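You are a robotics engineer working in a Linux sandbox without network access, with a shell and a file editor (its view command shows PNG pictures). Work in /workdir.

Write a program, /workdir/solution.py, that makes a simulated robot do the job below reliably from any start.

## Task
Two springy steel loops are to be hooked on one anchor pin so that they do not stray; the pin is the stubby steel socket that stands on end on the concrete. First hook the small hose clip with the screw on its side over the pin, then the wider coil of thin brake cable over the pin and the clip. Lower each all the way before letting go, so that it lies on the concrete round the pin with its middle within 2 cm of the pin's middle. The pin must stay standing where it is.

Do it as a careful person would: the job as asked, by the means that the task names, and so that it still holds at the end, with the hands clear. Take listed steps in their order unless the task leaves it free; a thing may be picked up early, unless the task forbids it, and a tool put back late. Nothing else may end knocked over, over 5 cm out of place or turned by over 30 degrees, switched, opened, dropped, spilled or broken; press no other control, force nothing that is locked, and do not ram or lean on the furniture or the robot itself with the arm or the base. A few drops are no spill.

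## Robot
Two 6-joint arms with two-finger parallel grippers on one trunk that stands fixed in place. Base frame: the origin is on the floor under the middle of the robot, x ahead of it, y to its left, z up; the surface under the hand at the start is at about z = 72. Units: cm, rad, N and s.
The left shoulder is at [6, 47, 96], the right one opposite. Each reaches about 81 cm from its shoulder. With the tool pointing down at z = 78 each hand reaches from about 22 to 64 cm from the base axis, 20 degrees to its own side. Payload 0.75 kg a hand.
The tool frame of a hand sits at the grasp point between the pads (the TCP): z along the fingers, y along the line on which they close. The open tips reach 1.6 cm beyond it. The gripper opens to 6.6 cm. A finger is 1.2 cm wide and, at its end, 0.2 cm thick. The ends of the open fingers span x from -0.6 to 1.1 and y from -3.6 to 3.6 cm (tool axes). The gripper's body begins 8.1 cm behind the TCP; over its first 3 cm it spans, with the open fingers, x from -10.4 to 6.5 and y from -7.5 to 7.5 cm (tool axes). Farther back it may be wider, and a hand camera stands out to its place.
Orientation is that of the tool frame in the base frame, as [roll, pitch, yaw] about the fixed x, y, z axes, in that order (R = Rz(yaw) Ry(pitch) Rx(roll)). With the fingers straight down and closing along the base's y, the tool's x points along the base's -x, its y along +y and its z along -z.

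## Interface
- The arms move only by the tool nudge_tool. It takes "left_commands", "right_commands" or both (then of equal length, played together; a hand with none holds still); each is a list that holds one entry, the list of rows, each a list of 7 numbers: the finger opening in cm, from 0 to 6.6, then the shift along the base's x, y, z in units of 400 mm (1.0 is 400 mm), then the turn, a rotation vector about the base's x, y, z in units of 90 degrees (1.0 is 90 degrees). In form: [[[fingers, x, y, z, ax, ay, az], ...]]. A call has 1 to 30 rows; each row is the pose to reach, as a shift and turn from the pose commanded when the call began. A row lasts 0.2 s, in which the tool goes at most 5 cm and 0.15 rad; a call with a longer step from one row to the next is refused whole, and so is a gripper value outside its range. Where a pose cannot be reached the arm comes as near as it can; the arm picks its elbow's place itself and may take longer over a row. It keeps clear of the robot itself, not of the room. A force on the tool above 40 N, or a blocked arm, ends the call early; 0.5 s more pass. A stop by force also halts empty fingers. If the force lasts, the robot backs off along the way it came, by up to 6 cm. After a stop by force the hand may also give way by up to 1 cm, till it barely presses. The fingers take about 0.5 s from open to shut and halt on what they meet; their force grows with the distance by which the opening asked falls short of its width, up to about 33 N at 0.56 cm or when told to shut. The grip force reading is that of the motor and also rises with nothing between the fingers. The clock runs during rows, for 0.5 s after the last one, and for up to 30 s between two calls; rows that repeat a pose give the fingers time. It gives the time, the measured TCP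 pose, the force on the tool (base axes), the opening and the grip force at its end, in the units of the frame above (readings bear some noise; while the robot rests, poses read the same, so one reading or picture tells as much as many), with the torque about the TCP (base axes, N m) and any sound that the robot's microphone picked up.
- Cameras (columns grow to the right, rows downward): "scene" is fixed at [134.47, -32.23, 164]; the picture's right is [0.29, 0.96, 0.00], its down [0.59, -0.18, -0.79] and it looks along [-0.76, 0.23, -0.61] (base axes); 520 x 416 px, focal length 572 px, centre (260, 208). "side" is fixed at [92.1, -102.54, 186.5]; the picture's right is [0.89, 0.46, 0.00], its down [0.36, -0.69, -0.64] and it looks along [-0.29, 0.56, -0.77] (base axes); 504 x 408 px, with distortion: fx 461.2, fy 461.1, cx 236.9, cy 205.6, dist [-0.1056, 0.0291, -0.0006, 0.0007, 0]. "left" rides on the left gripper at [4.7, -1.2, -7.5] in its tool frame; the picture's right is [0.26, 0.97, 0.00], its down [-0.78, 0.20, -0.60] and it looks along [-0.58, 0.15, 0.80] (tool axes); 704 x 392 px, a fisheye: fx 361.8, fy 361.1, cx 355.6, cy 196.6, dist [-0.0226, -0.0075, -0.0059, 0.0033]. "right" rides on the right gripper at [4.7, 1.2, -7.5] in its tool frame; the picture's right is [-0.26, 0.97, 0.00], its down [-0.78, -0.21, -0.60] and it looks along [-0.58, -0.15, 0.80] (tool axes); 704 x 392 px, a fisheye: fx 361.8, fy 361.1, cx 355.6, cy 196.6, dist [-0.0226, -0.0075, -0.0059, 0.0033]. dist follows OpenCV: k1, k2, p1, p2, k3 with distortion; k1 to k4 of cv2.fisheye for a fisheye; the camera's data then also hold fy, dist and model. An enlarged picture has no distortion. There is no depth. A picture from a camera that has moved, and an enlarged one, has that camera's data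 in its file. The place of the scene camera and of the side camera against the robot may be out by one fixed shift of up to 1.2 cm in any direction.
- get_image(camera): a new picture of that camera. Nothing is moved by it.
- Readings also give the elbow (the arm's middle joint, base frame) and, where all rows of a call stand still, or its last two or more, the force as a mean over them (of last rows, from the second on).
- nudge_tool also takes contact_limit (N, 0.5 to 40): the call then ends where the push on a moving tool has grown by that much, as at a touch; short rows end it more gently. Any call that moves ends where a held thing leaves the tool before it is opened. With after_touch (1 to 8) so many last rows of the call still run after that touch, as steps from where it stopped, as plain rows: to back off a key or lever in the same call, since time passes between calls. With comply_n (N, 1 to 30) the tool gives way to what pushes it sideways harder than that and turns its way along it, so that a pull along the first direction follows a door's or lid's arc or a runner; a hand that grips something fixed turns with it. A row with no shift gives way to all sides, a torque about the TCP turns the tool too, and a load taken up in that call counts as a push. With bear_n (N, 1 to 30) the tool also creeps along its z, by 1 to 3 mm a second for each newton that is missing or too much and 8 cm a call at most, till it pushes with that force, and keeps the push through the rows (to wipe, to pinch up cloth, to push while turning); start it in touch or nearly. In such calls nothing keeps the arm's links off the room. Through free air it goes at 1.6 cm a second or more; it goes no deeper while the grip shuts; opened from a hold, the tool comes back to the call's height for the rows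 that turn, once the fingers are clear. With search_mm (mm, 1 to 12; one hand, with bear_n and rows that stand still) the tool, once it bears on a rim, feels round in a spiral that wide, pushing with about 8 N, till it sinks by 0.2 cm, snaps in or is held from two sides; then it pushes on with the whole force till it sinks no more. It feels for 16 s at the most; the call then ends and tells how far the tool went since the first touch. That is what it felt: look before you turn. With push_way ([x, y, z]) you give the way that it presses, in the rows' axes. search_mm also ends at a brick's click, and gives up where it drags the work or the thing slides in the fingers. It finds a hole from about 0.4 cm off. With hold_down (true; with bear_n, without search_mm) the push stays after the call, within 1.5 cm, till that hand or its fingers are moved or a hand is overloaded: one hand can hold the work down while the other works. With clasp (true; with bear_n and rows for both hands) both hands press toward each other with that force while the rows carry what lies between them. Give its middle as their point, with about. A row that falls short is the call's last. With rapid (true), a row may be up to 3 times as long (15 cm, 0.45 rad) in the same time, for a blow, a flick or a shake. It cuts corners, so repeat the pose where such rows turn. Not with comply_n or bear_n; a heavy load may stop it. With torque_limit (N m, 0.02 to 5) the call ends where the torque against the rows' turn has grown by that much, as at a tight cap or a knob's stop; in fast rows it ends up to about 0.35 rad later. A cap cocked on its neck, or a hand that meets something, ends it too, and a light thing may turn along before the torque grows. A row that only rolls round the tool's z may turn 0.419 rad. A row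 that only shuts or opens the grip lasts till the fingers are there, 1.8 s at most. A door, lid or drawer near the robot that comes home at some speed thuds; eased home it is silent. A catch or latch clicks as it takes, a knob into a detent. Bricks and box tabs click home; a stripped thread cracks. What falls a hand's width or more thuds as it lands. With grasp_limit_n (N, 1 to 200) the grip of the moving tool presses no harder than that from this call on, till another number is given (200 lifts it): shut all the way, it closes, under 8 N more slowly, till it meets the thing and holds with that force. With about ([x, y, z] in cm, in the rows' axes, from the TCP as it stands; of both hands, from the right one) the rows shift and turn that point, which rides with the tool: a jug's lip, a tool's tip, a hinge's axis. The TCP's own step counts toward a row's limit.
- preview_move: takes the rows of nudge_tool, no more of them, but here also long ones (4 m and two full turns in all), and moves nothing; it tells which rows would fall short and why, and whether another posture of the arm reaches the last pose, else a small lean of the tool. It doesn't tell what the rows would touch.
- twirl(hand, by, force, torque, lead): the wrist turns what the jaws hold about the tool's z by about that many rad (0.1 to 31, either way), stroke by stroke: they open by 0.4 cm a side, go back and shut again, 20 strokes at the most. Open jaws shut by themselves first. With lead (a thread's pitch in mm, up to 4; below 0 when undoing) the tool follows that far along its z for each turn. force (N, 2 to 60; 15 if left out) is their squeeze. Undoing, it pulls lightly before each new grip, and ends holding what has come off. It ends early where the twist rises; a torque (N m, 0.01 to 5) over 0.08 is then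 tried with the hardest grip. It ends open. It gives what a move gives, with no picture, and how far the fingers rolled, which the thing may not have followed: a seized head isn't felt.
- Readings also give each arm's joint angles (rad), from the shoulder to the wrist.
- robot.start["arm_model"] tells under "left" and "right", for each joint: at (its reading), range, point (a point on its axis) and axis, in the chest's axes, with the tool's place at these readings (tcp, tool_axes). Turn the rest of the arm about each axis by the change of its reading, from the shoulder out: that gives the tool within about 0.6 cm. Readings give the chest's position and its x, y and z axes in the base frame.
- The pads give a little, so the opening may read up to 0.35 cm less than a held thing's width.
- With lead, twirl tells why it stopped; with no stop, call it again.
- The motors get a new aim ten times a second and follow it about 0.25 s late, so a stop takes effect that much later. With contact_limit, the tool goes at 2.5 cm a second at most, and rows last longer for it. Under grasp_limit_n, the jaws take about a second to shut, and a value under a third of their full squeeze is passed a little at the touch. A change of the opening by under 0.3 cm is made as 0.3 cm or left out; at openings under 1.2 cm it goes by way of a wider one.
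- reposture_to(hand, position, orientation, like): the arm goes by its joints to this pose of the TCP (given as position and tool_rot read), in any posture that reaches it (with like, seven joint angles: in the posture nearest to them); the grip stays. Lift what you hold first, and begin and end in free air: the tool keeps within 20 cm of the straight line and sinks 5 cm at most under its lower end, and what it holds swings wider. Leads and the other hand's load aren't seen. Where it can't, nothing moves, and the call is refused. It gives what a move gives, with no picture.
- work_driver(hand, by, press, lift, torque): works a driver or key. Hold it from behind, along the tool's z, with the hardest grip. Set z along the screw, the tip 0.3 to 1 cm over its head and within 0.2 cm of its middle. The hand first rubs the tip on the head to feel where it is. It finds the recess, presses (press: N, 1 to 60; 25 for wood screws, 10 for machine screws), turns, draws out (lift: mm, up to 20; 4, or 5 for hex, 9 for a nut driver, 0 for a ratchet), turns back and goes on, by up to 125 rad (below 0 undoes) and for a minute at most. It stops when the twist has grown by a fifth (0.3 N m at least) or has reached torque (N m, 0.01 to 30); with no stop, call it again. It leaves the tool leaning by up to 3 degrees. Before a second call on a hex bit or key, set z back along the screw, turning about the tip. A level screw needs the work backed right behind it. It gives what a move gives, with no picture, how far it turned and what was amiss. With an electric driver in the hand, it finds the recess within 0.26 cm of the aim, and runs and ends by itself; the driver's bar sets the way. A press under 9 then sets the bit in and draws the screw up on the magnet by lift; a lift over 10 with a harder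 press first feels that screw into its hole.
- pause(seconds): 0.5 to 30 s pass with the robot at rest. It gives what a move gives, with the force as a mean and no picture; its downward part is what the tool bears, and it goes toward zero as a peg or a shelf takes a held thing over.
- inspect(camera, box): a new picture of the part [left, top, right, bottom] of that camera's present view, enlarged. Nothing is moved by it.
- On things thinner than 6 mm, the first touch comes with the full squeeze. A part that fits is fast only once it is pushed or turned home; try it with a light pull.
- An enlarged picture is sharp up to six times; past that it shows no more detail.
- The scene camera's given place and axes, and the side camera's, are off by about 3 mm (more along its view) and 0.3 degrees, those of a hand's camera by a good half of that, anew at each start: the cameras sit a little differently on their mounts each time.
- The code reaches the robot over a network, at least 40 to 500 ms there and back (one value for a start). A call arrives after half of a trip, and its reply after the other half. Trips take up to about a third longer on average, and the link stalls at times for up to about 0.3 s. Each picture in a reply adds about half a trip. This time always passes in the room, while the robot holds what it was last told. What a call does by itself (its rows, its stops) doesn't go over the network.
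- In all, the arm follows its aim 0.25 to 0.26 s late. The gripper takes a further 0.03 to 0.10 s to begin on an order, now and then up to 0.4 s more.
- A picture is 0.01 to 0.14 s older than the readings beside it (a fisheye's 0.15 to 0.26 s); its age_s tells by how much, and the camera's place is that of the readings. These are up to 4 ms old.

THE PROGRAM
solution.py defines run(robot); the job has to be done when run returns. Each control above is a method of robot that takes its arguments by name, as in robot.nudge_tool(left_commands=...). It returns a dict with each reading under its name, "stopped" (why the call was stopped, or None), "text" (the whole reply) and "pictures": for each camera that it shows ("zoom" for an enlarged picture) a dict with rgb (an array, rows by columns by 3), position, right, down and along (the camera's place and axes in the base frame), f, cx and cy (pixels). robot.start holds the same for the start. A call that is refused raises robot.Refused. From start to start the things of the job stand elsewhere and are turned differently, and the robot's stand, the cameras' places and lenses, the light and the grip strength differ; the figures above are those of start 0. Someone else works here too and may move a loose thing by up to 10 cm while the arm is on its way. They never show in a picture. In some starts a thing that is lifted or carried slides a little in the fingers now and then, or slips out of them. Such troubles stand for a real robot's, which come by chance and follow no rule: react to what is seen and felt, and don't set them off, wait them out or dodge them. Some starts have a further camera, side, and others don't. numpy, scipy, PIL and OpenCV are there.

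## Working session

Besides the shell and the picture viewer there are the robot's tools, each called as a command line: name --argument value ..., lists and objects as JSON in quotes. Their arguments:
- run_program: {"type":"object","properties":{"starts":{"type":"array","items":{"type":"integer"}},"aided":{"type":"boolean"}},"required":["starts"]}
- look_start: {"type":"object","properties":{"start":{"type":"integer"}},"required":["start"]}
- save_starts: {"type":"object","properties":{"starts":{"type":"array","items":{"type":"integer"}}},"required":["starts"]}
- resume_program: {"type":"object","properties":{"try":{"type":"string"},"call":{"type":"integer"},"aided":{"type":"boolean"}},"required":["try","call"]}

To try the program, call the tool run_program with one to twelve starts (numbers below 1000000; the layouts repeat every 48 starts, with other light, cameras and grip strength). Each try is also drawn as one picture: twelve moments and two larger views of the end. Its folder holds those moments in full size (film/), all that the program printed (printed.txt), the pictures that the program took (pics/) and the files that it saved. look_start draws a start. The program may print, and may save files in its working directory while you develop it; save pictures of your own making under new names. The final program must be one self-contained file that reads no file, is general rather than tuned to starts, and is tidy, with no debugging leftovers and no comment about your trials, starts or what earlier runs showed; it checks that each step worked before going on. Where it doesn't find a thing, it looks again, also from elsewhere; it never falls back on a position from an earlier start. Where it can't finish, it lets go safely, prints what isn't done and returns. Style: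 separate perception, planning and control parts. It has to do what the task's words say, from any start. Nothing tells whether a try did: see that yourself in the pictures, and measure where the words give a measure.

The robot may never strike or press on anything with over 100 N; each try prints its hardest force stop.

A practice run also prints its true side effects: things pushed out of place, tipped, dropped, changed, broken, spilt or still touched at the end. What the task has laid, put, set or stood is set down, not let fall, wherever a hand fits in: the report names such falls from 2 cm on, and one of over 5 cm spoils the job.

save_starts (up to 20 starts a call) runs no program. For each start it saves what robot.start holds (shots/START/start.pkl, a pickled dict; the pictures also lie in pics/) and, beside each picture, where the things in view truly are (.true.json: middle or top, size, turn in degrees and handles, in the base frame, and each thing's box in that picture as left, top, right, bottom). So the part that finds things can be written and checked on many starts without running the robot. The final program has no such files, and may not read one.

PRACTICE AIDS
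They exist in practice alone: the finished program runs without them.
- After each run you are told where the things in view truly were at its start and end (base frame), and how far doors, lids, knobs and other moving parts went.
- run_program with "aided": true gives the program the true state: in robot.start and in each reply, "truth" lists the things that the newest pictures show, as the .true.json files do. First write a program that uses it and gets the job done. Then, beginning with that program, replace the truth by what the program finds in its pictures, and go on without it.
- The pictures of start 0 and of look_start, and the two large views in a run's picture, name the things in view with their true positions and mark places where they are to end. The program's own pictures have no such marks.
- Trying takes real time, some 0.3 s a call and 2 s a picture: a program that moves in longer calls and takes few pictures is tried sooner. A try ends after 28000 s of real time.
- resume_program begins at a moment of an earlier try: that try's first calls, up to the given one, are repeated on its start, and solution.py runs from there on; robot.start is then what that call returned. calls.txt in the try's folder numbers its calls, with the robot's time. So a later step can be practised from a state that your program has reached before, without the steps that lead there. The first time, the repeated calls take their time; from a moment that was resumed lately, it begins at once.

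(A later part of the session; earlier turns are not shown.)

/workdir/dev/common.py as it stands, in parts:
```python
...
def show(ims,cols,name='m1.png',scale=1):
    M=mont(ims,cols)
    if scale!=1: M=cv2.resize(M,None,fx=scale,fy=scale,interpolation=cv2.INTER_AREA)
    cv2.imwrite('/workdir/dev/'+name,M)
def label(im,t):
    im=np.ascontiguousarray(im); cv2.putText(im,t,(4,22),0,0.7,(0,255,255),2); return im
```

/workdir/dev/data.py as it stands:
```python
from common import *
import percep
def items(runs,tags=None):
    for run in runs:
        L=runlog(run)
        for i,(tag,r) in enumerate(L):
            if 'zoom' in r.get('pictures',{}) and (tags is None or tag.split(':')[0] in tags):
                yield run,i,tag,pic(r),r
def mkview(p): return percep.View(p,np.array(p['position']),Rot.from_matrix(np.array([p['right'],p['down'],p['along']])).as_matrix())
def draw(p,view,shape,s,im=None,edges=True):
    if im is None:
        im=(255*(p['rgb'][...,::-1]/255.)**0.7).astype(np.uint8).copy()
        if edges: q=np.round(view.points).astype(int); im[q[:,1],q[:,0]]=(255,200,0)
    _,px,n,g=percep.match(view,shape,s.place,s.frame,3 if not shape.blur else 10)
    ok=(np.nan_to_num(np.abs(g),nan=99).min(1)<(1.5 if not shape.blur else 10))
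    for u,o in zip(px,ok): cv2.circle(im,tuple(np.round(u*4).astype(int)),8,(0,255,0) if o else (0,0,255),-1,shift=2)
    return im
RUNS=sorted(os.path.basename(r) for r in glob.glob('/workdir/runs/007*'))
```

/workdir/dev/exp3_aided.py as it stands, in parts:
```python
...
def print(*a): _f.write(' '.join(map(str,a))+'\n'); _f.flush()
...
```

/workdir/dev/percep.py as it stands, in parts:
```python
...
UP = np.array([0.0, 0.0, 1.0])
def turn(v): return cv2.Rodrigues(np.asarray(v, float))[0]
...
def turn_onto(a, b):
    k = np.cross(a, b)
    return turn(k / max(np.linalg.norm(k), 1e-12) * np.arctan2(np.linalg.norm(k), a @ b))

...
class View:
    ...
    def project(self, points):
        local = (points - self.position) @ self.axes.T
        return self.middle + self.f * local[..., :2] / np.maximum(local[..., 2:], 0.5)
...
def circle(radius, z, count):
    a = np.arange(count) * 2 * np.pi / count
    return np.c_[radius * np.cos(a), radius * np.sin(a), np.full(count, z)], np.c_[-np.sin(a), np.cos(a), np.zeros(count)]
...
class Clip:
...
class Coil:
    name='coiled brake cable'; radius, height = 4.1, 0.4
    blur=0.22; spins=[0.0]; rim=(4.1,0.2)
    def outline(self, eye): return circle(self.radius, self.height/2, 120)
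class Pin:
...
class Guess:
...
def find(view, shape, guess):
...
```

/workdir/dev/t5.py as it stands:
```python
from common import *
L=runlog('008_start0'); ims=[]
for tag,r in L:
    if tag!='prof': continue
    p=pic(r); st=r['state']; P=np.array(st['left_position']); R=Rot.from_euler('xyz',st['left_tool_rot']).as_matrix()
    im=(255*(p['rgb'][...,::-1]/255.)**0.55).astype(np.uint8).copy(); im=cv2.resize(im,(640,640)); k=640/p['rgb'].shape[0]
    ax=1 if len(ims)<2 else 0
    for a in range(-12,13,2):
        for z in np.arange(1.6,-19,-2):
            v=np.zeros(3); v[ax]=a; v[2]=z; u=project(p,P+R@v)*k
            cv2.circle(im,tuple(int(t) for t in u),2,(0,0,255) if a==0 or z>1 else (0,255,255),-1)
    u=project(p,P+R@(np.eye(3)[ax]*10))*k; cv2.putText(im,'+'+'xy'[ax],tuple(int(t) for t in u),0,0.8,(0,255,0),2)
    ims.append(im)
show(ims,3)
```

View /workdir/dev/m1.png

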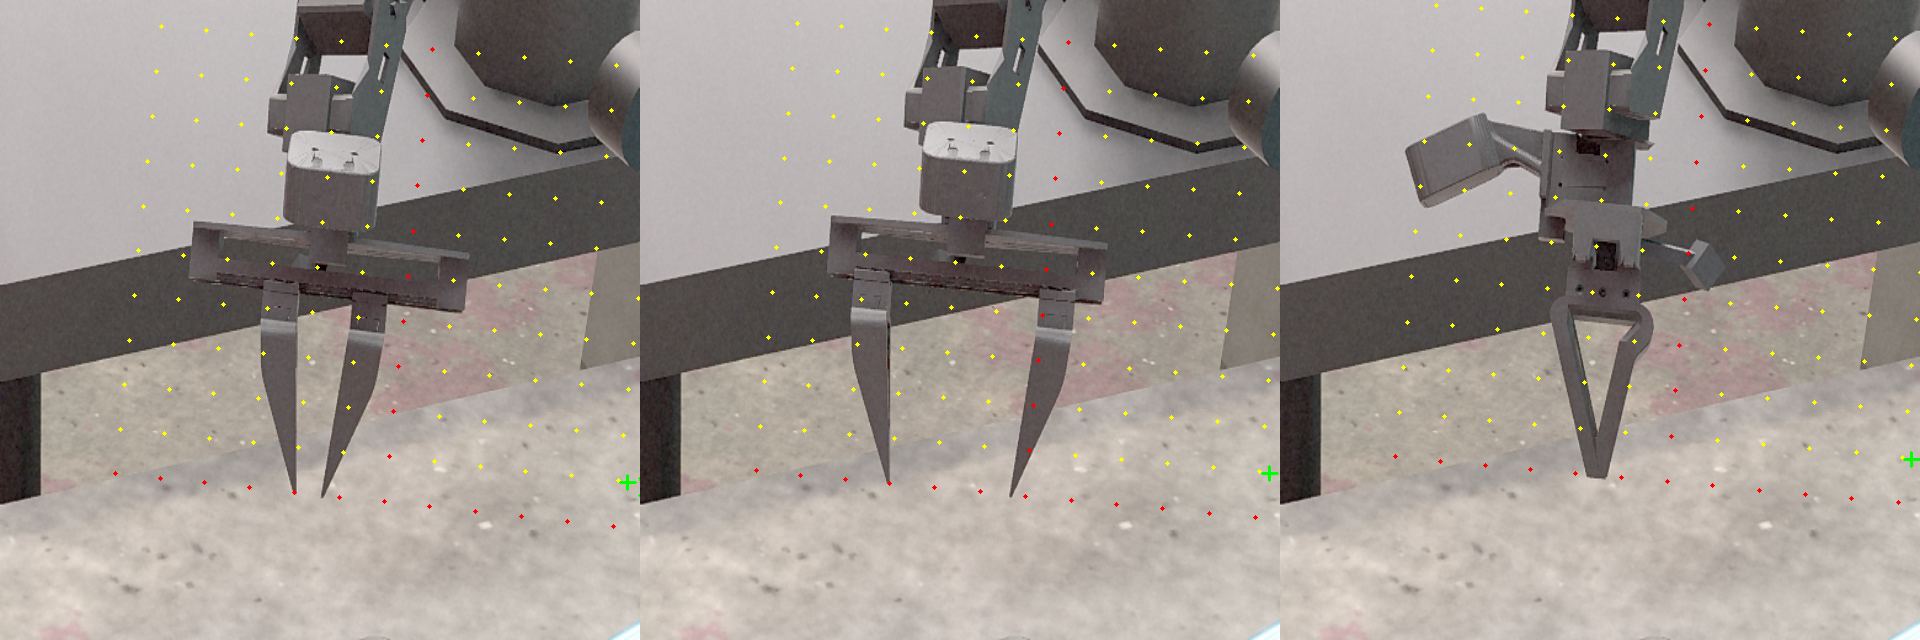

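```bash
cd /workdir/dev; sed -i "s/im=cv2.resize(im,(640,640)); k=640\/p\['rgb'\].shape\[0\]/print(im.shape); k=1.5; im=cv2.resize(im,None,fx=k,fy=k)/" t5.py; sed -i 's/show(ims,3)/show([i[:,60:-60] for i in ims],3)/' t5.py; python t5.py
```

```text
(416, 520, 3)
(416, 520, 3)
(416, 520, 3)
```

View /workdir/dev/m1.png

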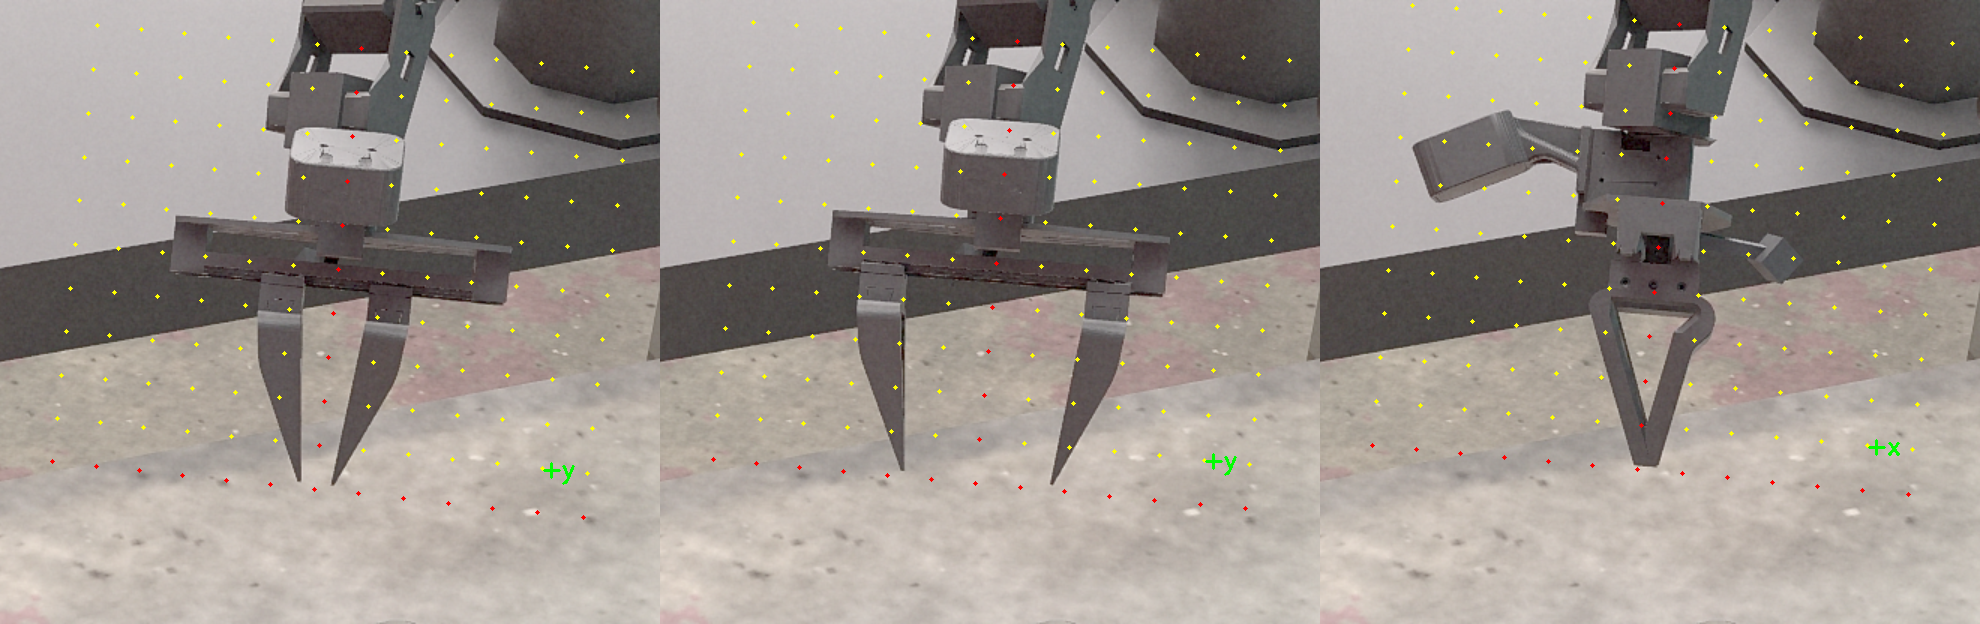

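```bash
cd /workdir/dev; cat > t6.py <<'E'
from data import *
from percep import *
import time,sys
np.set_printoptions(precision=2,suppress=True,linewidth=200)
which=sys.argv[1]; ims=[]
shape,tags={'h':(Clip(),('held_h','over_h')),'c':(Coil(),('held_c','over_c')),'p':(Pin(),('standoff_p','over_p'))}[which]
for run,i,tag,p,r in items(RUNS+['006_start8'],tags):
    v=mkview(p); c=np.array(r['T'][shape.name]['centre']); c[2]-={'h':0.6,'c':0.2,'p':1.4}[which]; t=time.time()
    h=tag.split(':')[1]; st=r['state']; P=np.array(st[h+'_position']); R=Rot.from_euler('xyz',st[h+'_tool_rot']).as_matrix()
    F=find(v,shape,Guess(c,1.0,0.6,0.08)); s=F[0]
    print(run[4:],i,tag,'tilt %2.0f'%np.degrees(np.arccos(-R[2,2])),'%.2f'%s.score,'%.2f'%s.merit,s.place-c,np.degrees(s.axis[:2]).round(),'tool',R.T@(s.place-P),'cam',R.T@(v.position-P),r['T'][shape.name]['tilt'])
    im=draw(p,v,shape,s)
    ims.append(label(cv2.resize(im,(390,390)),'%s %d %.2f'%(run[9:],i,s.score)))
show(ims[:20],5)
E
python t6.py h
```

```text
start13 50 held_h:left tilt  0 0.77 0.76 [-0.57 -0.53 -0.28] [-3.  1.] tool [-0.02  0.02  2.17] cam [ 4.7  -1.2  -7.56] 1
start15 50 held_h:left tilt  1 0.83 0.82 [ 0.22 -0.   -0.19] [ 0. -4.] tool [0.15 0.18 1.89] cam [ 4.74 -1.26 -7.55] 1
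start15 58 over_h:left tilt  0 0.72 0.72 [ 0.31 -0.05 -0.21] [-0. -3.] tool [0.13 0.19 1.9 ] cam [ 4.72 -1.28 -7.55] 1
start15 62 over_h:left tilt  0 0.70 0.70 [ 0.27 -0.01 -0.29] [-1. -3.] tool [0.17 0.18 1.91] cam [ 4.76 -1.27 -7.54] 0
start22 50 held_h:left tilt 30 0.83 0.82 [-0.58  0.74 -0.07] [ 0. -1.] tool [ 1.48 -0.43  1.47] cam [ 4.78 -1.2  -7.57] 1
start22 58 over_h:left tilt 30 0.73 0.73 [-0.48  0.5  -0.08] [0. 0.] tool [ 1.43 -0.43  1.5 ] cam [ 4.72 -1.2  -7.54] 0
start22 62 over_h:left tilt 30 0.70 0.70 [-0.57  0.52 -0.04] [-0. -0.] tool [ 1.47 -0.46  1.5 ] cam [ 4.75 -1.21 -7.55] 1
start25 50 held_h:left tilt  0 0.84 0.83 [ 0.2   0.31 -0.15] [1. 4.] tool [0.11 0.48 1.92] cam [ 4.74 -1.3  -7.53] 1
start25 58 over_h:left tilt  0 0.74 0.73 [ 0.29  0.25 -0.13] [2. 4.] tool [0.08 0.48 1.95] cam [ 4.71 -1.3  -7.5 ] 0
start25 62 over_h:left tilt  0 0.80 0.79 [ 0.29  0.35 -0.13] [2. 4.] tool [0.12 0.47 1.95] cam [ 4.73 -1.28 -7.49] 0
start3 50 held_h:left tilt 25 0.78 0.77 [ 0.19  0.7  -0.17] [-0.  3.] tool [ 0.72 -0.03  2.14] cam [ 4.67 -1.21 -7.5 ] 1
start3 58 over_h:left tilt 25 0.75 0.74 [ 0.16  0.44 -0.02] [0. 3.] tool [ 0.76 -0.04  2.14] cam [ 4.72 -1.22 -7.5 ] 1
start3 62 over_h:left tilt 25 0.66 0.65 [ 0.23  0.48 -0.04] [0. 3.] tool [ 0.73 -0.03  2.14] cam [ 4.68 -1.21 -7.51] 1
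start31 50 held_h:right tilt 17 0.82 0.81 [ 0.73 -0.23 -0.39] [1. 2.] tool [ 0.59 -0.51  2.27] cam [ 4.72  1.23 -7.55] 0
start31 58 over_h:right tilt 18 0.79 0.78 [ 0.63 -0.29 -0.29] [1. 1.] tool [ 0.58 -0.53  2.28] cam [ 4.7   1.2  -7.56] 0
start31 62 over_h:right tilt 18 0.66 0.65 [ 0.63 -0.29 -0.23] [1. 1.] tool [ 0.67 -0.5   2.36] cam [ 4.76  1.24 -7.48] 0
start47 50 held_h:left tilt 30 0.61 0.61 [ 0.39 -0.43  0.04] [ 1. -2.] tool [-0.08 -0.06  2.41] cam [ 4.71 -1.2  -7.55] 1
start47 58 over_h:left tilt 30 0.57 0.56 [ 0.33 -0.39 -0.15] [ 2. -2.] tool [-0.1  -0.06  2.43] cam [ 4.68 -1.2  -7.52] 1
start47 62 over_h:left tilt 30 0.49 0.49 [ 0.27 -0.38 -0.13] [ 2. -1.] tool [-0.08 -0.05  2.43] cam [ 4.73 -1.19 -7.51] 2
```

View /workdir/dev/m1.png

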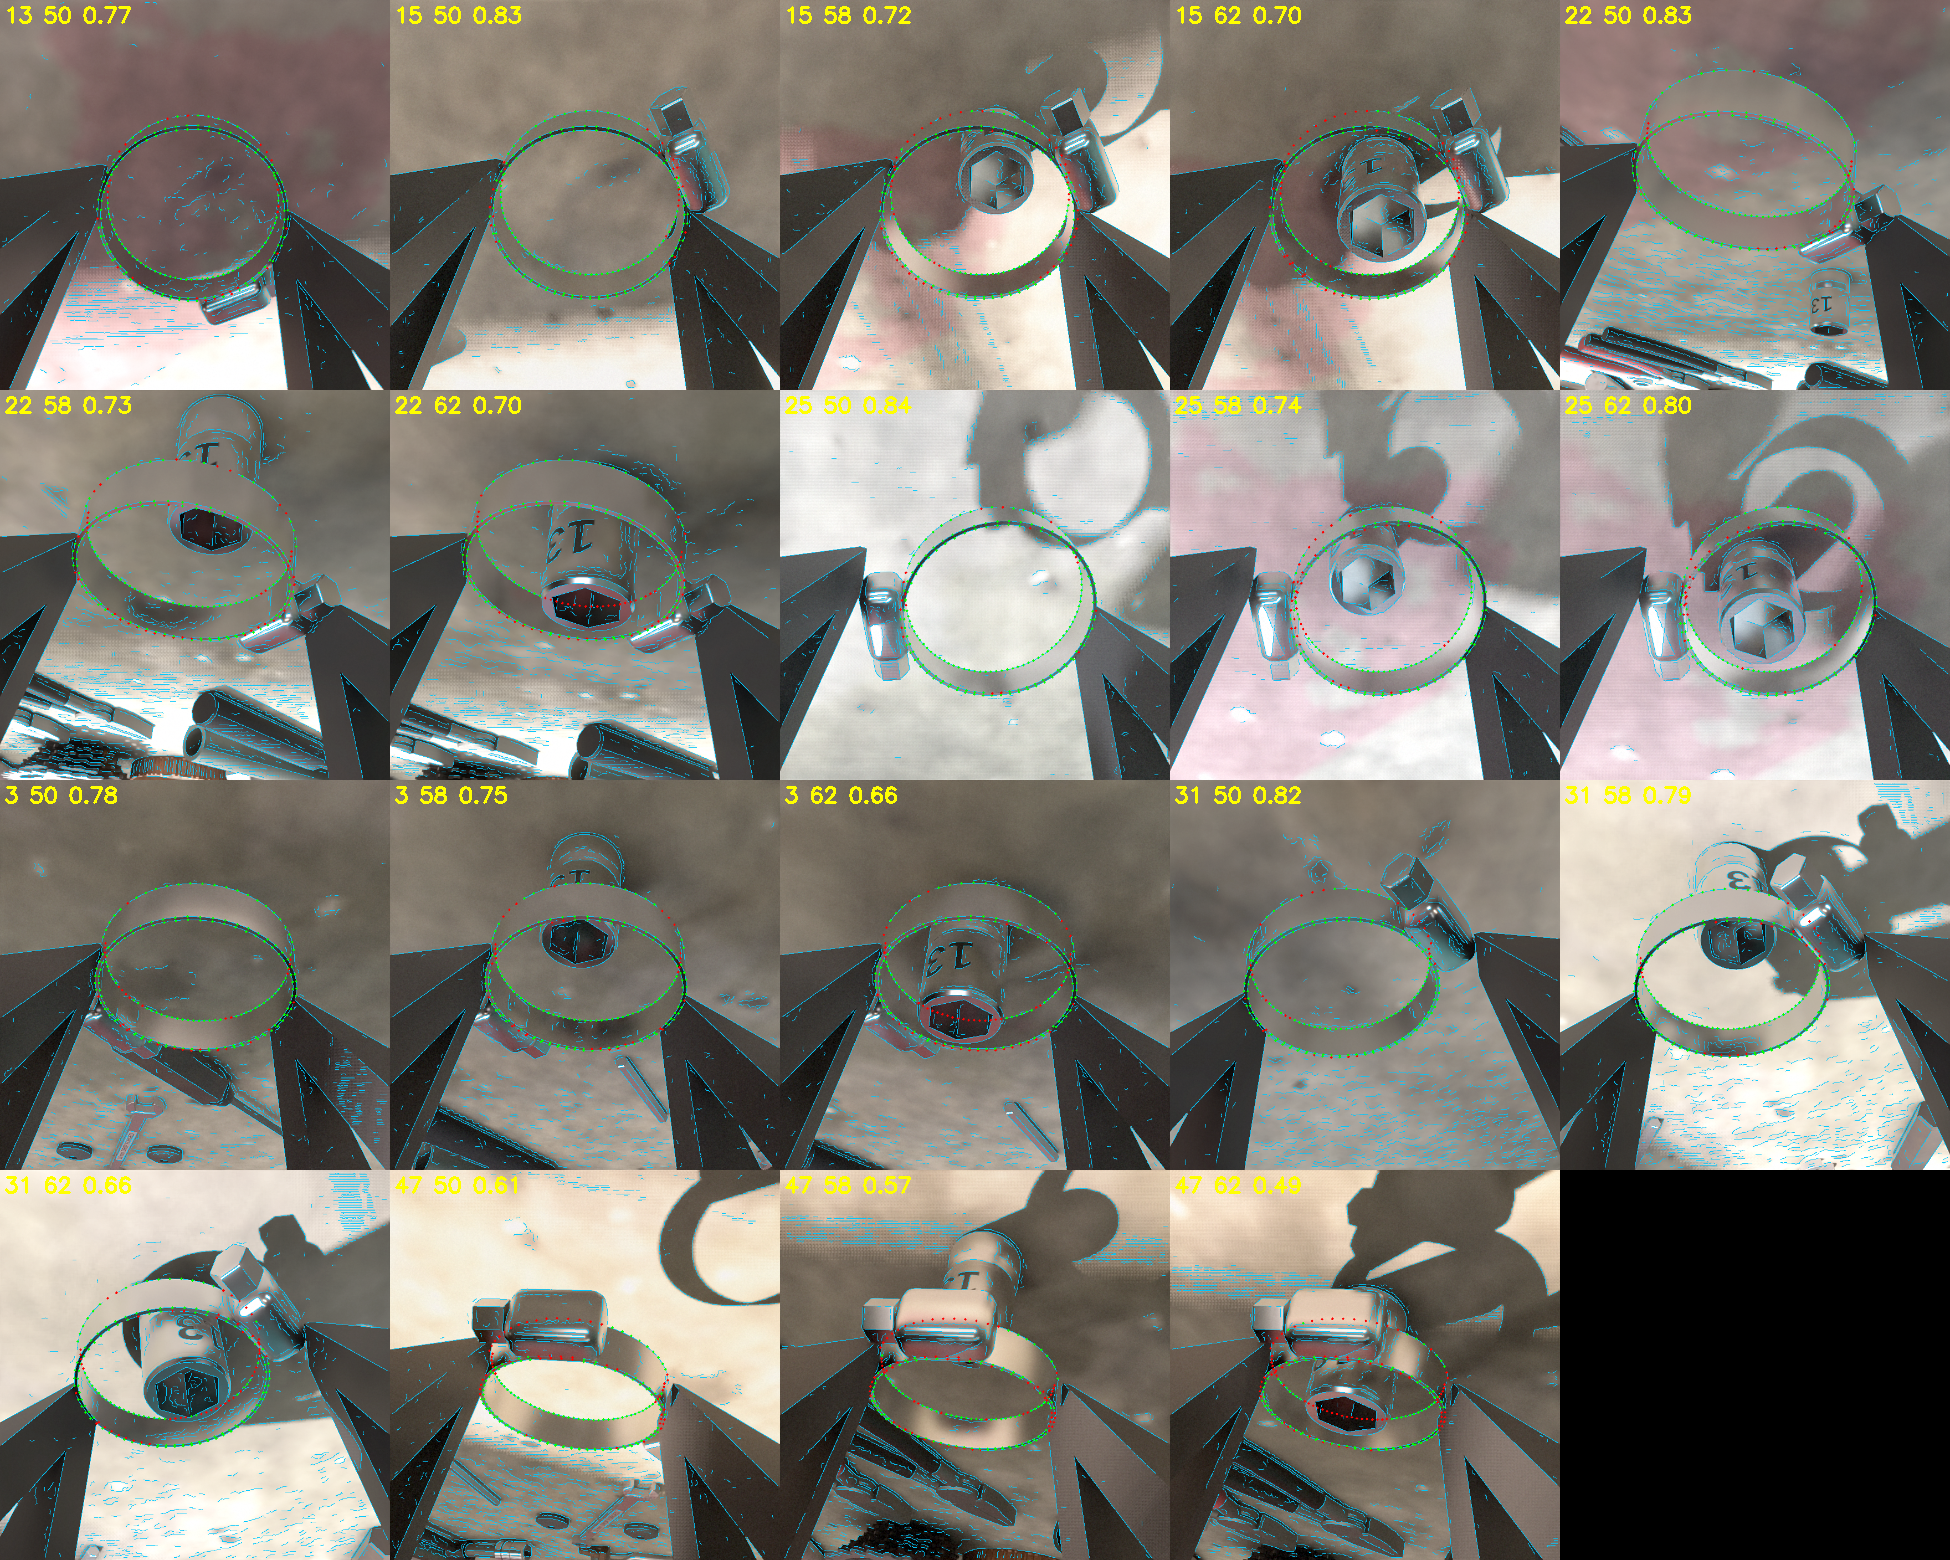

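```bash
cd /workdir/dev; python t6.py c | cut -c1-150; cp m1.png m2.png; python t6.py p | cut -c1-110
```

```text
start22 87 held_c:left tilt 29 0.71 0.70 [ 0.19  1.03 -0.21] [0. 2.] tool [0.98 3.98 1.64] cam [ 4.78 -1.2  -7.55] 2
start22 95 over_c:left tilt 30 0.72 0.71 [-0.04  0.85 -0.22] [0. 3.] tool [0.97 3.97 1.58] cam [ 4.73 -1.23 -7.55] 1
start22 99 over_c:left tilt 30 0.73 0.72 [-0.03  0.78 -0.26] [-0.  3.] tool [0.91 3.96 1.62] cam [ 4.73 -1.22 -7.53] 1
start25 87 held_c:right tilt 26 0.75 0.74 [0.19 0.97 0.31] [-2. -2.] tool [ 0.23 -4.1   2.04] cam [ 4.67  1.22 -7.55] 1
start25 95 over_c:right tilt 25 0.75 0.73 [-0.14  1.29  0.2 ] [-1. -3.] tool [ 0.41 -4.13  2.13] cam [ 4.8   1.21 -7.48] 2
start25 99 over_c:right tilt 26 0.74 0.72 [-0.12  1.34  0.21] [-1. -3.] tool [ 0.35 -4.07  2.06] cam [ 4.74  1.25 -7.5 ] 1
start3 87 held_c:left tilt 25 0.76 0.76 [ 0.16 -0.03 -0.01] [ 3. -2.] tool [0.18 3.95 2.21] cam [ 4.69 -1.2  -7.54] 3
start3 95 over_c:left tilt 25 0.76 0.75 [ 0.18  0.11 -0.2 ] [ 3. -0.] tool [0.19 3.91 2.21] cam [ 4.69 -1.21 -7.52] 3
start3 99 over_c:left tilt 26 0.75 0.75 [ 0.2   0.14 -0.18] [ 3. -0.] tool [0.24 3.87 2.18] cam [ 4.73 -1.24 -7.5 ] 3
start31 87 held_c:right tilt 17 0.72 0.72 [ 0.12  0.08 -0.17] [2. 2.] tool [ 0.37 -3.95  1.79] cam [ 4.7   1.24 -7.55] 1
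start31 95 over_c:right tilt 17 0.73 0.72 [ 0.3   0.02 -0.26] [2. 2.] tool [ 0.38 -3.96  1.85] cam [ 4.71  1.22 -7.55] 1
start31 99 over_c:right tilt 18 0.73 0.72 [ 0.35  0.01 -0.26] [0. 0.] tool [ 0.37 -3.99  1.88] cam [ 4.72  1.26 -7.53] 0
start47 87 held_c:right tilt 21 0.78 0.77 [ 0.2  -0.25 -0.31] [-1. -1.] tool [ 0.46 -3.91  1.94] cam [ 4.71  1.27 -7.56] 2
start47 95 over_c:right tilt 20 0.79 0.78 [ 0.3  -0.   -0.38] [ 1. -0.] tool [ 0.42 -3.85  1.99] cam [ 4.73  1.28 -7.53] 1
start47 99 over_c:right tilt 20 0.79 0.78 [ 0.26 -0.08 -0.36] [ 0. -1.] tool [ 0.48 -3.87  1.98] cam [ 4.72  1.32 -7.57] 1
start15 53 standoff_p:left tilt  0 0.79 0.79 [ 0.24  0.4  -0.12] [-1. -1.] tool [-1.64  0.43  6.53] cam [ 4.74
start15 59 over_p:left tilt  0 0.79 0.79 [ 0.36  0.41 -0.11] [-1. -1.] tool [0.53 0.58 5.2 ] cam [ 4.72 -1.28 
start15 63 over_p:left tilt  0 0.85 0.85 [ 0.3   0.42 -0.15] [-1. -1.] tool [0.42 0.4  3.27] cam [ 4.76 -1.27 
start22 53 standoff_p:left tilt 30 0.84 0.83 [-0.33  0.75 -0.02] [2. 1.] tool [ 1.93 -0.4   6.84] cam [ 4.75 -
start22 59 over_p:left tilt 30 0.62 0.61 [-0.31  0.62  0.01] [2. 1.] tool [ 3.17 -0.14  4.44] cam [ 4.71 -1.2 
start22 63 over_p:left tilt 30 0.79 0.78 [-0.26  0.67  0.01] [3. 1.] tool [ 2.17 -0.21  2.79] cam [ 4.74 -1.21
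start22 90 standoff_p:left tilt 30 0.88 0.87 [-0.44  1.02 -0.18] [2. 1.] tool [1.17 3.64 7.39] cam [ 4.75 -1.2
start22 96 over_p:left tilt 30 0.82 0.81 [-0.47  0.84 -0.12] [2. 1.] tool [2.83 3.74 4.32] cam [ 4.72 -1.23 -7
start22 100 over_p:left tilt 30 0.65 0.64 [-0.41  0.86 -0.14] [3. 1.] tool [2.11 3.91 2.75] cam [ 4.72 -1.22 -
start25 53 standoff_p:left tilt  1 0.76 0.76 [-0.01 -0.16 -0.01] [1. 2.] tool [-1.78  0.03  7.03] cam [ 4.71 -
start25 59 over_p:left tilt  0 0.74 0.74 [-0.09 -0.21 -0.04] [1. 2.] tool [ 0.06 -0.04  5.26] cam [ 4.7 -1.3 -
start25 63 over_p:left tilt  0 0.88 0.88 [-0.   -0.1  -0.05] [1. 2.] tool [0.   0.09 3.38] cam [ 4.74 -1.27 -7
start25 90 standoff_p:right tilt 26 0.45 0.42 [-0.13  1.44  0.45] [-3. -2.] tool [-0.79 -3.28  8.12] cam [ 4.7
start25 96 over_p:right tilt 25 0.80 0.78 [-0.29  1.23  0.48] [-2. -2.] tool [ 2.21 -4.01  5.3 ] cam [ 4.81  1
start25 100 over_p:right tilt 26 0.84 0.82 [-0.32  1.22  0.47] [-3. -2.] tool [ 1.59 -4.13  3.84] cam [ 4.74  
start3 53 standoff_p:left tilt 25 0.82 0.82 [ 0.06 -0.02  0.11] [2. 2.] tool [ 0.43 -0.71  7.31] cam [ 4.7  -1
start3 59 over_p:left tilt 25 0.77 0.77 [ 0.16 -0.09  0.04] [1. 2.] tool [ 2.02 -0.37  5.46] cam [ 4.72 -1.22 
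start3 63 over_p:left tilt 25 0.78 0.78 [0.18 0.01 0.05] [1. 2.] tool [ 1.05 -0.29  3.44] cam [ 4.69 -1.21 -7.
start3 90 standoff_p:left tilt 24 0.35 0.35 [ 0.05 -0.08  0.01] [-3.  3.] tool [-0.61  3.58  7.76] cam [ 4.7  
start3 96 over_p:left tilt 25 0.79 0.78 [ 0.13 -0.09 -0.11] [1. 2.] tool [1.6  3.72 5.43] cam [ 4.69 -1.21 -7.
start3 100 over_p:left tilt 26 0.63 0.63 [ 0.22 -0.03 -0.12] [1. 2.] tool [1.13 3.94 3.69] cam [ 4.73 -1.24 -7
start31 53 standoff_p:right tilt 17 0.83 0.83 [ 0.11 -0.32 -0.13] [-0.  2.] tool [0.26 0.1  7.25] cam [ 4.72  
start31 59 over_p:right tilt 18 0.63 0.62 [ 0.3  -0.25 -0.17] [-1.  1.] tool [ 1.87 -0.35  5.42] cam [ 4.69  1
start31 63 over_p:right tilt 18 0.79 0.79 [ 0.22 -0.23 -0.16] [-1.  2.] tool [ 1.24 -0.24  3.57] cam [ 4.76  1
start31 90 standoff_p:right tilt 17 0.18 0.13 [-2.11 -0.94 -0.66] [-2. -3.] tool [ 0.66 -3.24  6.65] cam [ 4.7
start31 96 over_p:right tilt 17 0.87 0.87 [ 0.39 -0.14 -0.04] [-1.  2.] tool [ 1.33 -4.22  4.99] cam [ 4.71  1
start31 100 over_p:right tilt 18 0.24 0.21 [-1.51 -0.04 -0.29] [-4. -1.] tool [ 2.22 -2.67  2.9 ] cam [ 4.72  
start47 53 standoff_p:left tilt 30 0.27 0.26 [-0.38  0.15  0.3 ] [3. 3.] tool [ 1.01 -1.38  6.85] cam [ 4.74 -
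start47 59 over_p:left tilt 30 0.25 0.24 [-0.51 -0.39  0.05] [4. 1.] tool [ 1.92 -0.66  5.07] cam [ 4.68 -1.2 
start47 63 over_p:left tilt 30 0.80 0.80 [-0.11 -0.11 -0.08] [-2. -2.] tool [ 1.11 -0.13  3.29] cam [ 4.73 -1.
start47 90 standoff_p:right tilt 20 0.17 0.13 [-1.2  -1.64  0.06] [-2. -1.] tool [ 0.43 -2.88  5.84] cam [ 4.7
start47 96 over_p:right tilt 20 0.79 0.79 [ 0.13 -0.06 -0.21] [ 0. -0.] tool [ 1.6  -3.71  4.99] cam [ 4.72  1
start47 100 over_p:right tilt 20 0.47 0.46 [ 0.09 -0.08 -0.08] [-4. -0.] tool [ 1.32 -3.92  3.08] cam [ 4.72  
```

View /workdir/dev/m2.png

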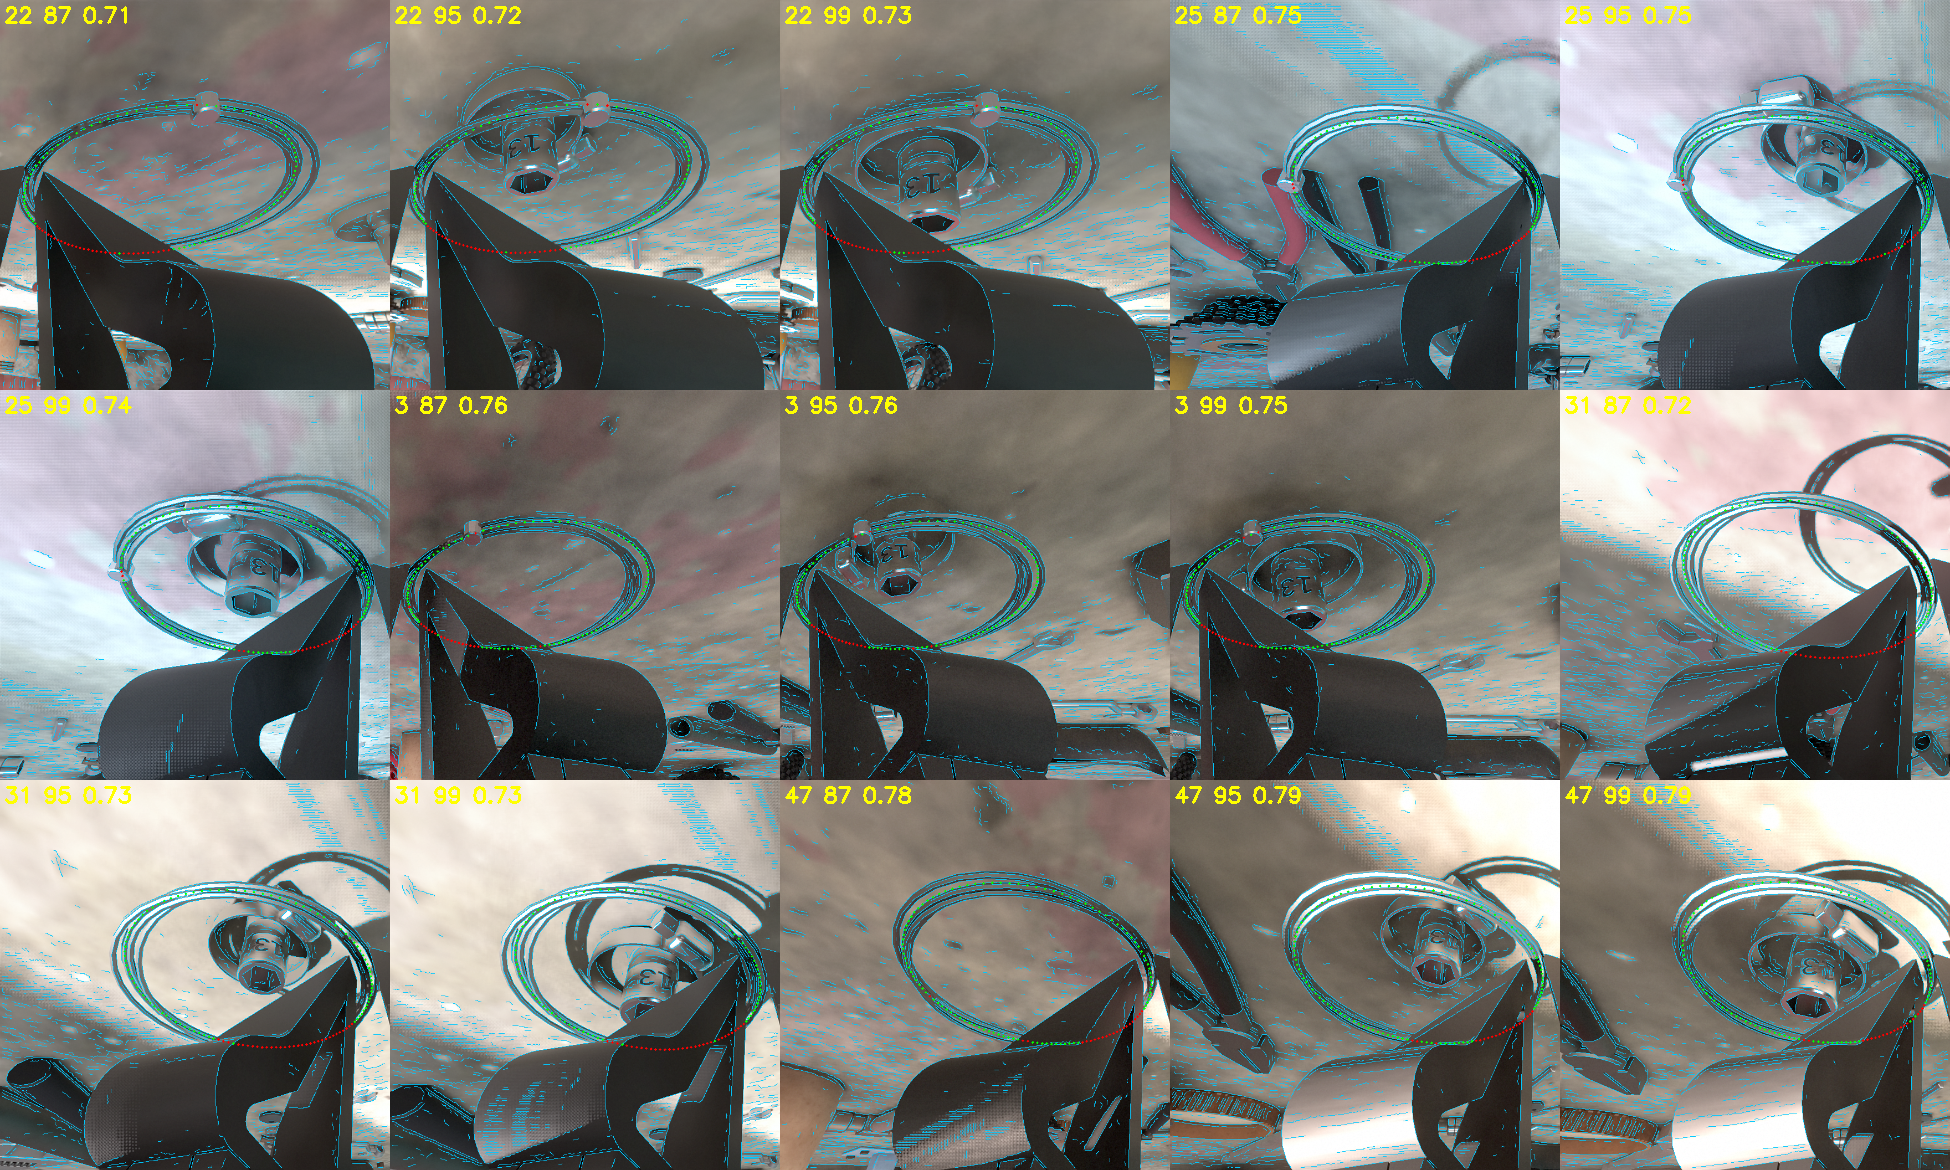

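```bash
cd /workdir/dev; cat > t7.py <<'E'
from data import *
from percep import *
np.set_printoptions(precision=2,suppress=True,linewidth=200)
R2=RUNS+['006_start8']
shape=Coil(); A=[]
for run,i,tag,p,r in items(R2,('look_c','hover_c','end_c')):
    v=mkview(p); c=np.array(r['T'][shape.name]['centre']); c[2]=72
    s=find(v,shape,Guess(c,2,1.5,0.07))[0]
    if s.score>0.6: A.append([v.position[2]-72,(s.place-v.position)@s.axis+v.position[2]-72]); print(run,tag,'%.2f'%s.score,np.array(A[-1]),np.degrees(s.axis[:2]).round())
A=np.array(A); print(np.polyfit(A[:,0],A[:,1],1),(A[:,1]/A[:,0]).mean())
shape=Clip(); ims=[]
for run,i,tag,p,r in items(R2,('look_h','end_h')):
    v=mkview(p); T=r['T'][shape.name]; c=np.array(T['centre']); c[2]=72
    s=find(v,shape,Guess(c,2,1.5,0.07))[0]
    F=turn_onto(UP,s.axis)@turn(UP*np.radians(T['yaw']))
    g=np.linspace(-4,4,400); X,Y=np.meshgrid(g,-g); P=s.place+0.45*s.axis+np.dstack([X,Y,0*X])@F.T; u=v.project(P).astype(np.float32)
    im=cv2.remap((255*(p['rgb'][...,::-1]/255.)**0.7).astype(np.uint8),u[...,0],u[...,1],cv2.INTER_LINEAR)
    for a in range(0,400,50):
        for b in range(0,400,50): cv2.circle(im,(a,b),1,(0,255,255),-1)
    e=(v.position-s.place)@F
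    ims.append(label(im,'%s %.2f %s'%(run[9:],s.score,e.round().astype(int))))
show(ims,5)
E
python t7.py
```

```text
007_start13 look_c:right 0.97 [19.72 -0.31] [0. 0.]
007_start15 look_c:right 0.98 [19.87 -0.53] [-0. -0.]
007_start15 hover_c:right 0.79 [11.55 -0.15] [0. 0.]
007_start22 look_c:right 0.98 [18.87 -0.58] [ 1. -1.]
007_start22 hover_c:left 0.99 [ 9.57 -0.23] [2. 0.]
007_start22 end_c:left 0.99 [15.27 -0.54] [1. 1.]
007_start25 look_c:right 0.98 [19.03 -0.68] [-1. -0.]
007_start25 hover_c:right 0.82 [10.2  -0.34] [-2. -1.]
007_start25 end_c:right 0.97 [15.09 -0.36] [-2. -1.]
007_start3 look_c:right 0.98 [19.49 -0.32] [ 0. -0.]
007_start3 hover_c:left 0.90 [10.07  0.29] [ 2. -0.]
007_start3 end_c:left 0.98 [16.23 -0.7 ] [1. 1.]
007_start31 look_c:right 0.99 [19.58 -0.65] [-0. -0.]
007_start31 hover_c:right 0.84 [10.97 -0.29] [0. 1.]
007_start31 end_c:right 0.98 [17.33 -0.83] [-1.  1.]
007_start45 look_c:right 0.99 [19.63 -0.91] [-0.  0.]
007_start47 look_c:right 0.98 [19.56 -0.87] [0. 0.]
007_start47 hover_c:right 0.98 [10.71 -0.65] [0. 1.]
007_start47 end_c:right 0.99 [17.1  -0.71] [1. 0.]
[-0.05  0.22] -0.029930165123058
```

View /workdir/dev/m1.png

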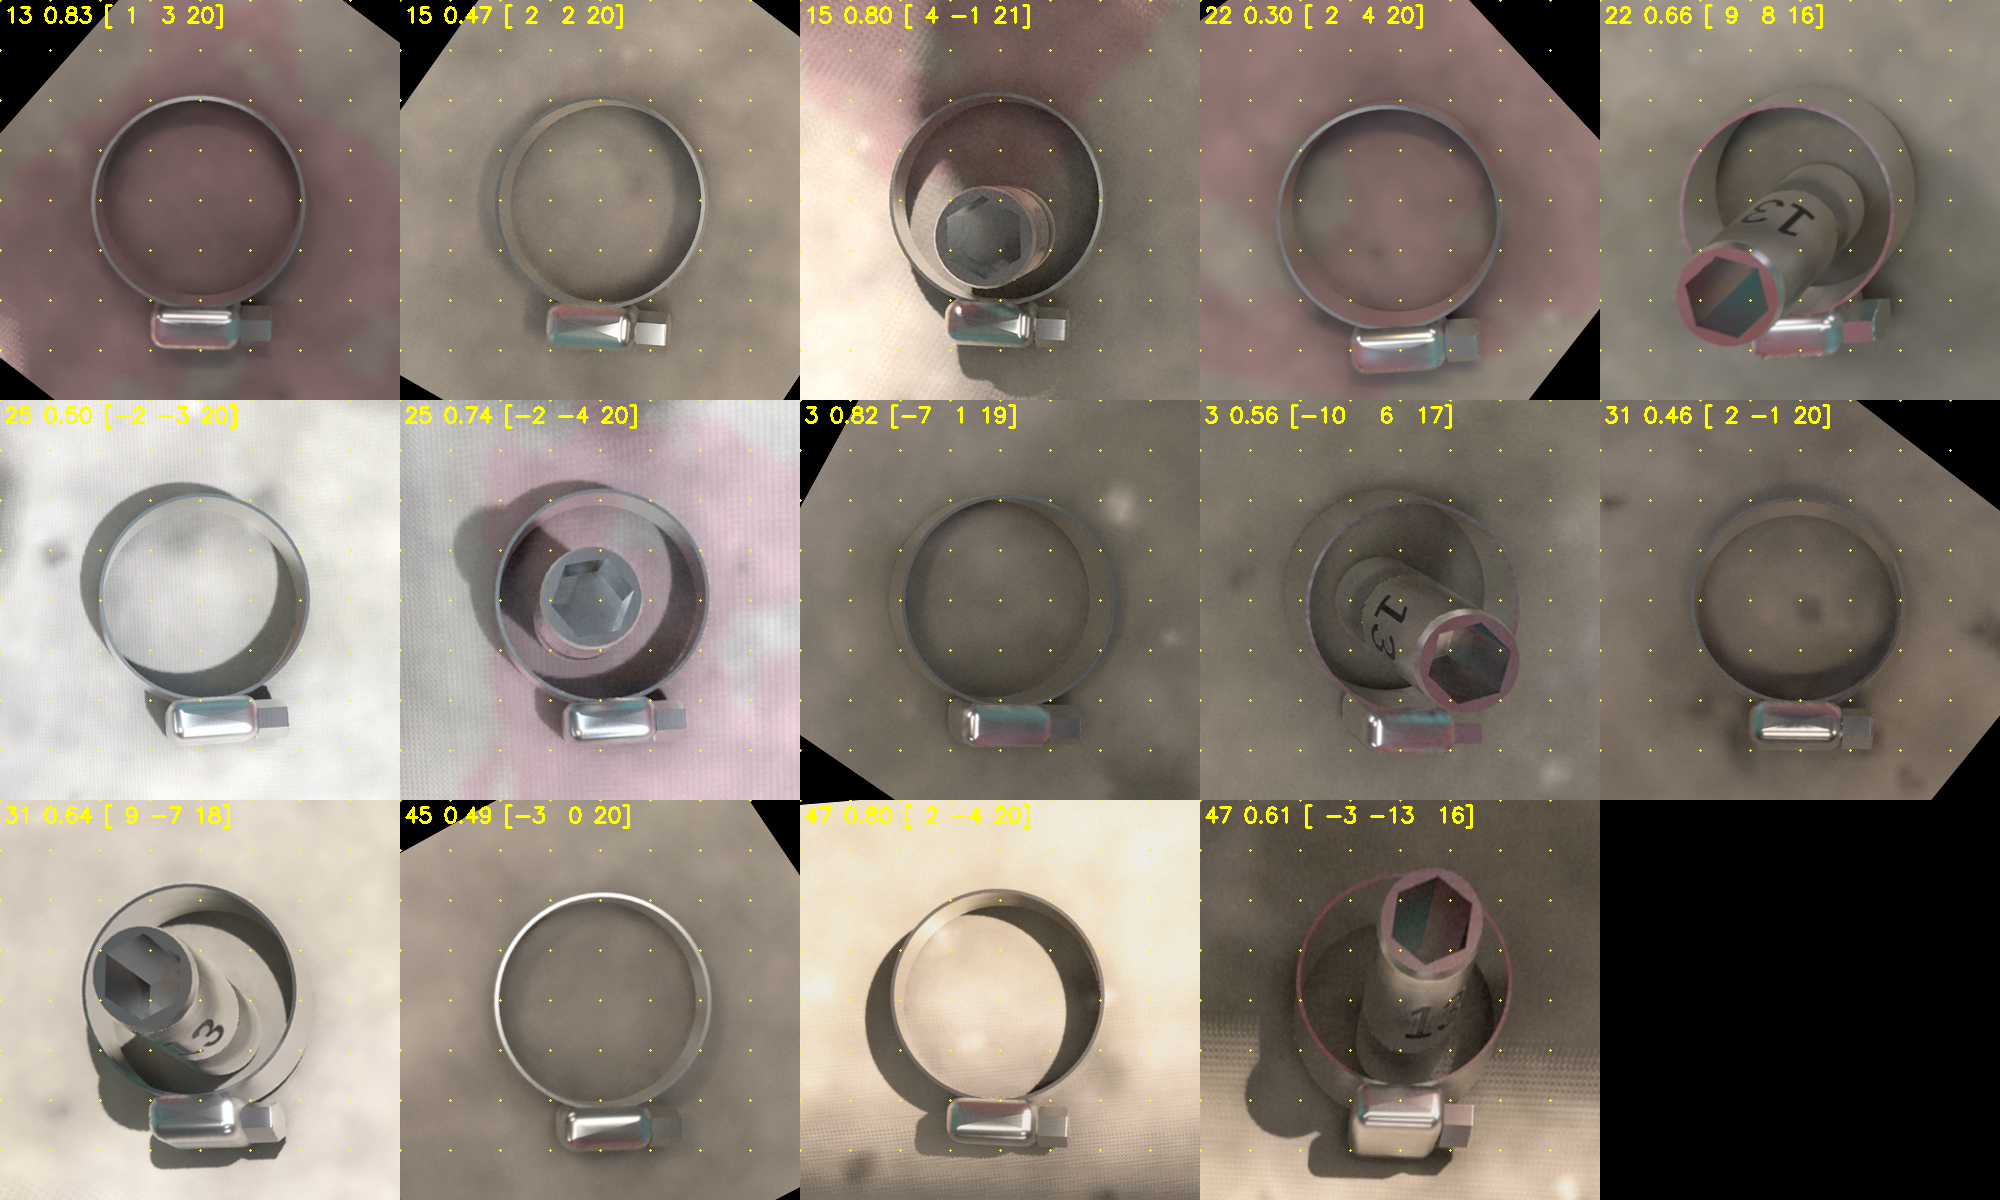

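```bash
cd /workdir/dev; sed -i 's/radius, height = 4.1, 0.4/radius, height = 3.98, 0.4/; s/rim=(4.1,0.2)/rim=(3.98,0.2)/' percep.py; cat > t8.py <<'E'
from data import *
from percep import *
np.set_printoptions(precision=2,suppress=True,linewidth=200)
shape=Clip(); ims=[]
for run,i,tag,p,r in items(['007_start%d'%k for k in (22,15,31,45,25,13)],('look_h',)):
    v=mkview(p); T=r['T'][shape.name]; c=np.array(T['centre']); c[2]=72
    F=find(v,shape,Guess(c,2,1.5,0.07)); s=F[0]
    print(run,[('%.2f'%s.score,s.place-c,np.degrees(s.axis[:2]).round()) for s in F[:3]])
    im=draw(p,v,shape,s); u=v.project(s.place).astype(int)
    ims.append(label(cv2.resize(im[u[1]-220:u[1]+220,u[0]-220:u[0]+220],(640,640)),'%s %.2f'%(run[9:],s.score)))
show(ims,3)
E
python t8.py
```

```text
007_start22 [('0.30', array([-0.64,  0.99, -0.39]), array([-1., -0.])), ('0.26', array([-0.06,  0.71, -0.09]), array([-0.,  6.])), ('0.24', array([-0.75,  0.88, -0.  ]), array([ 3., -0.]))]
007_start15 [('0.47', array([ 0.42, -0.09, -0.07]), array([-6.,  4.])), ('0.45', array([ 0.34, -0.03,  0.66]), array([-0., -0.])), ('0.27', array([ 0.52, -0.23, -0.88]), array([-4.,  4.]))]
007_start31 [('0.46', array([ 0.39, -0.77,  0.02]), array([-7.,  7.])), ('0.42', array([ 0.36, -0.73,  0.29]), array([-5.,  4.])), ('0.42', array([ 0.39, -0.77,  0.  ]), array([-7.,  7.]))]
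007_start45 [('0.49', array([-0.25,  0.59, -0.26]), array([-4.,  0.])), ('0.48', array([-0.25,  0.59, -0.28]), array([-4., -0.])), ('0.36', array([-0.22,  0.47, -0.94]), array([-3., -0.]))]
007_start25 [('0.50', array([-0.27, -0.06,  0.02]), array([1., 1.])), ('0.48', array([-0.26, -0.06,  0.03]), array([0., 0.])), ('0.49', array([-0.14,  0.02, -0.06]), array([-8., -5.]))]
007_start13 [('0.83', array([-0.58, -0.84, -0.37]), array([-3.,  2.])), ('0.82', array([-0.58, -0.84, -0.38]), array([-3.,  2.])), ('0.56', array([-0.67, -0.81, -0.1 ]), array([-4., -0.]))]
```

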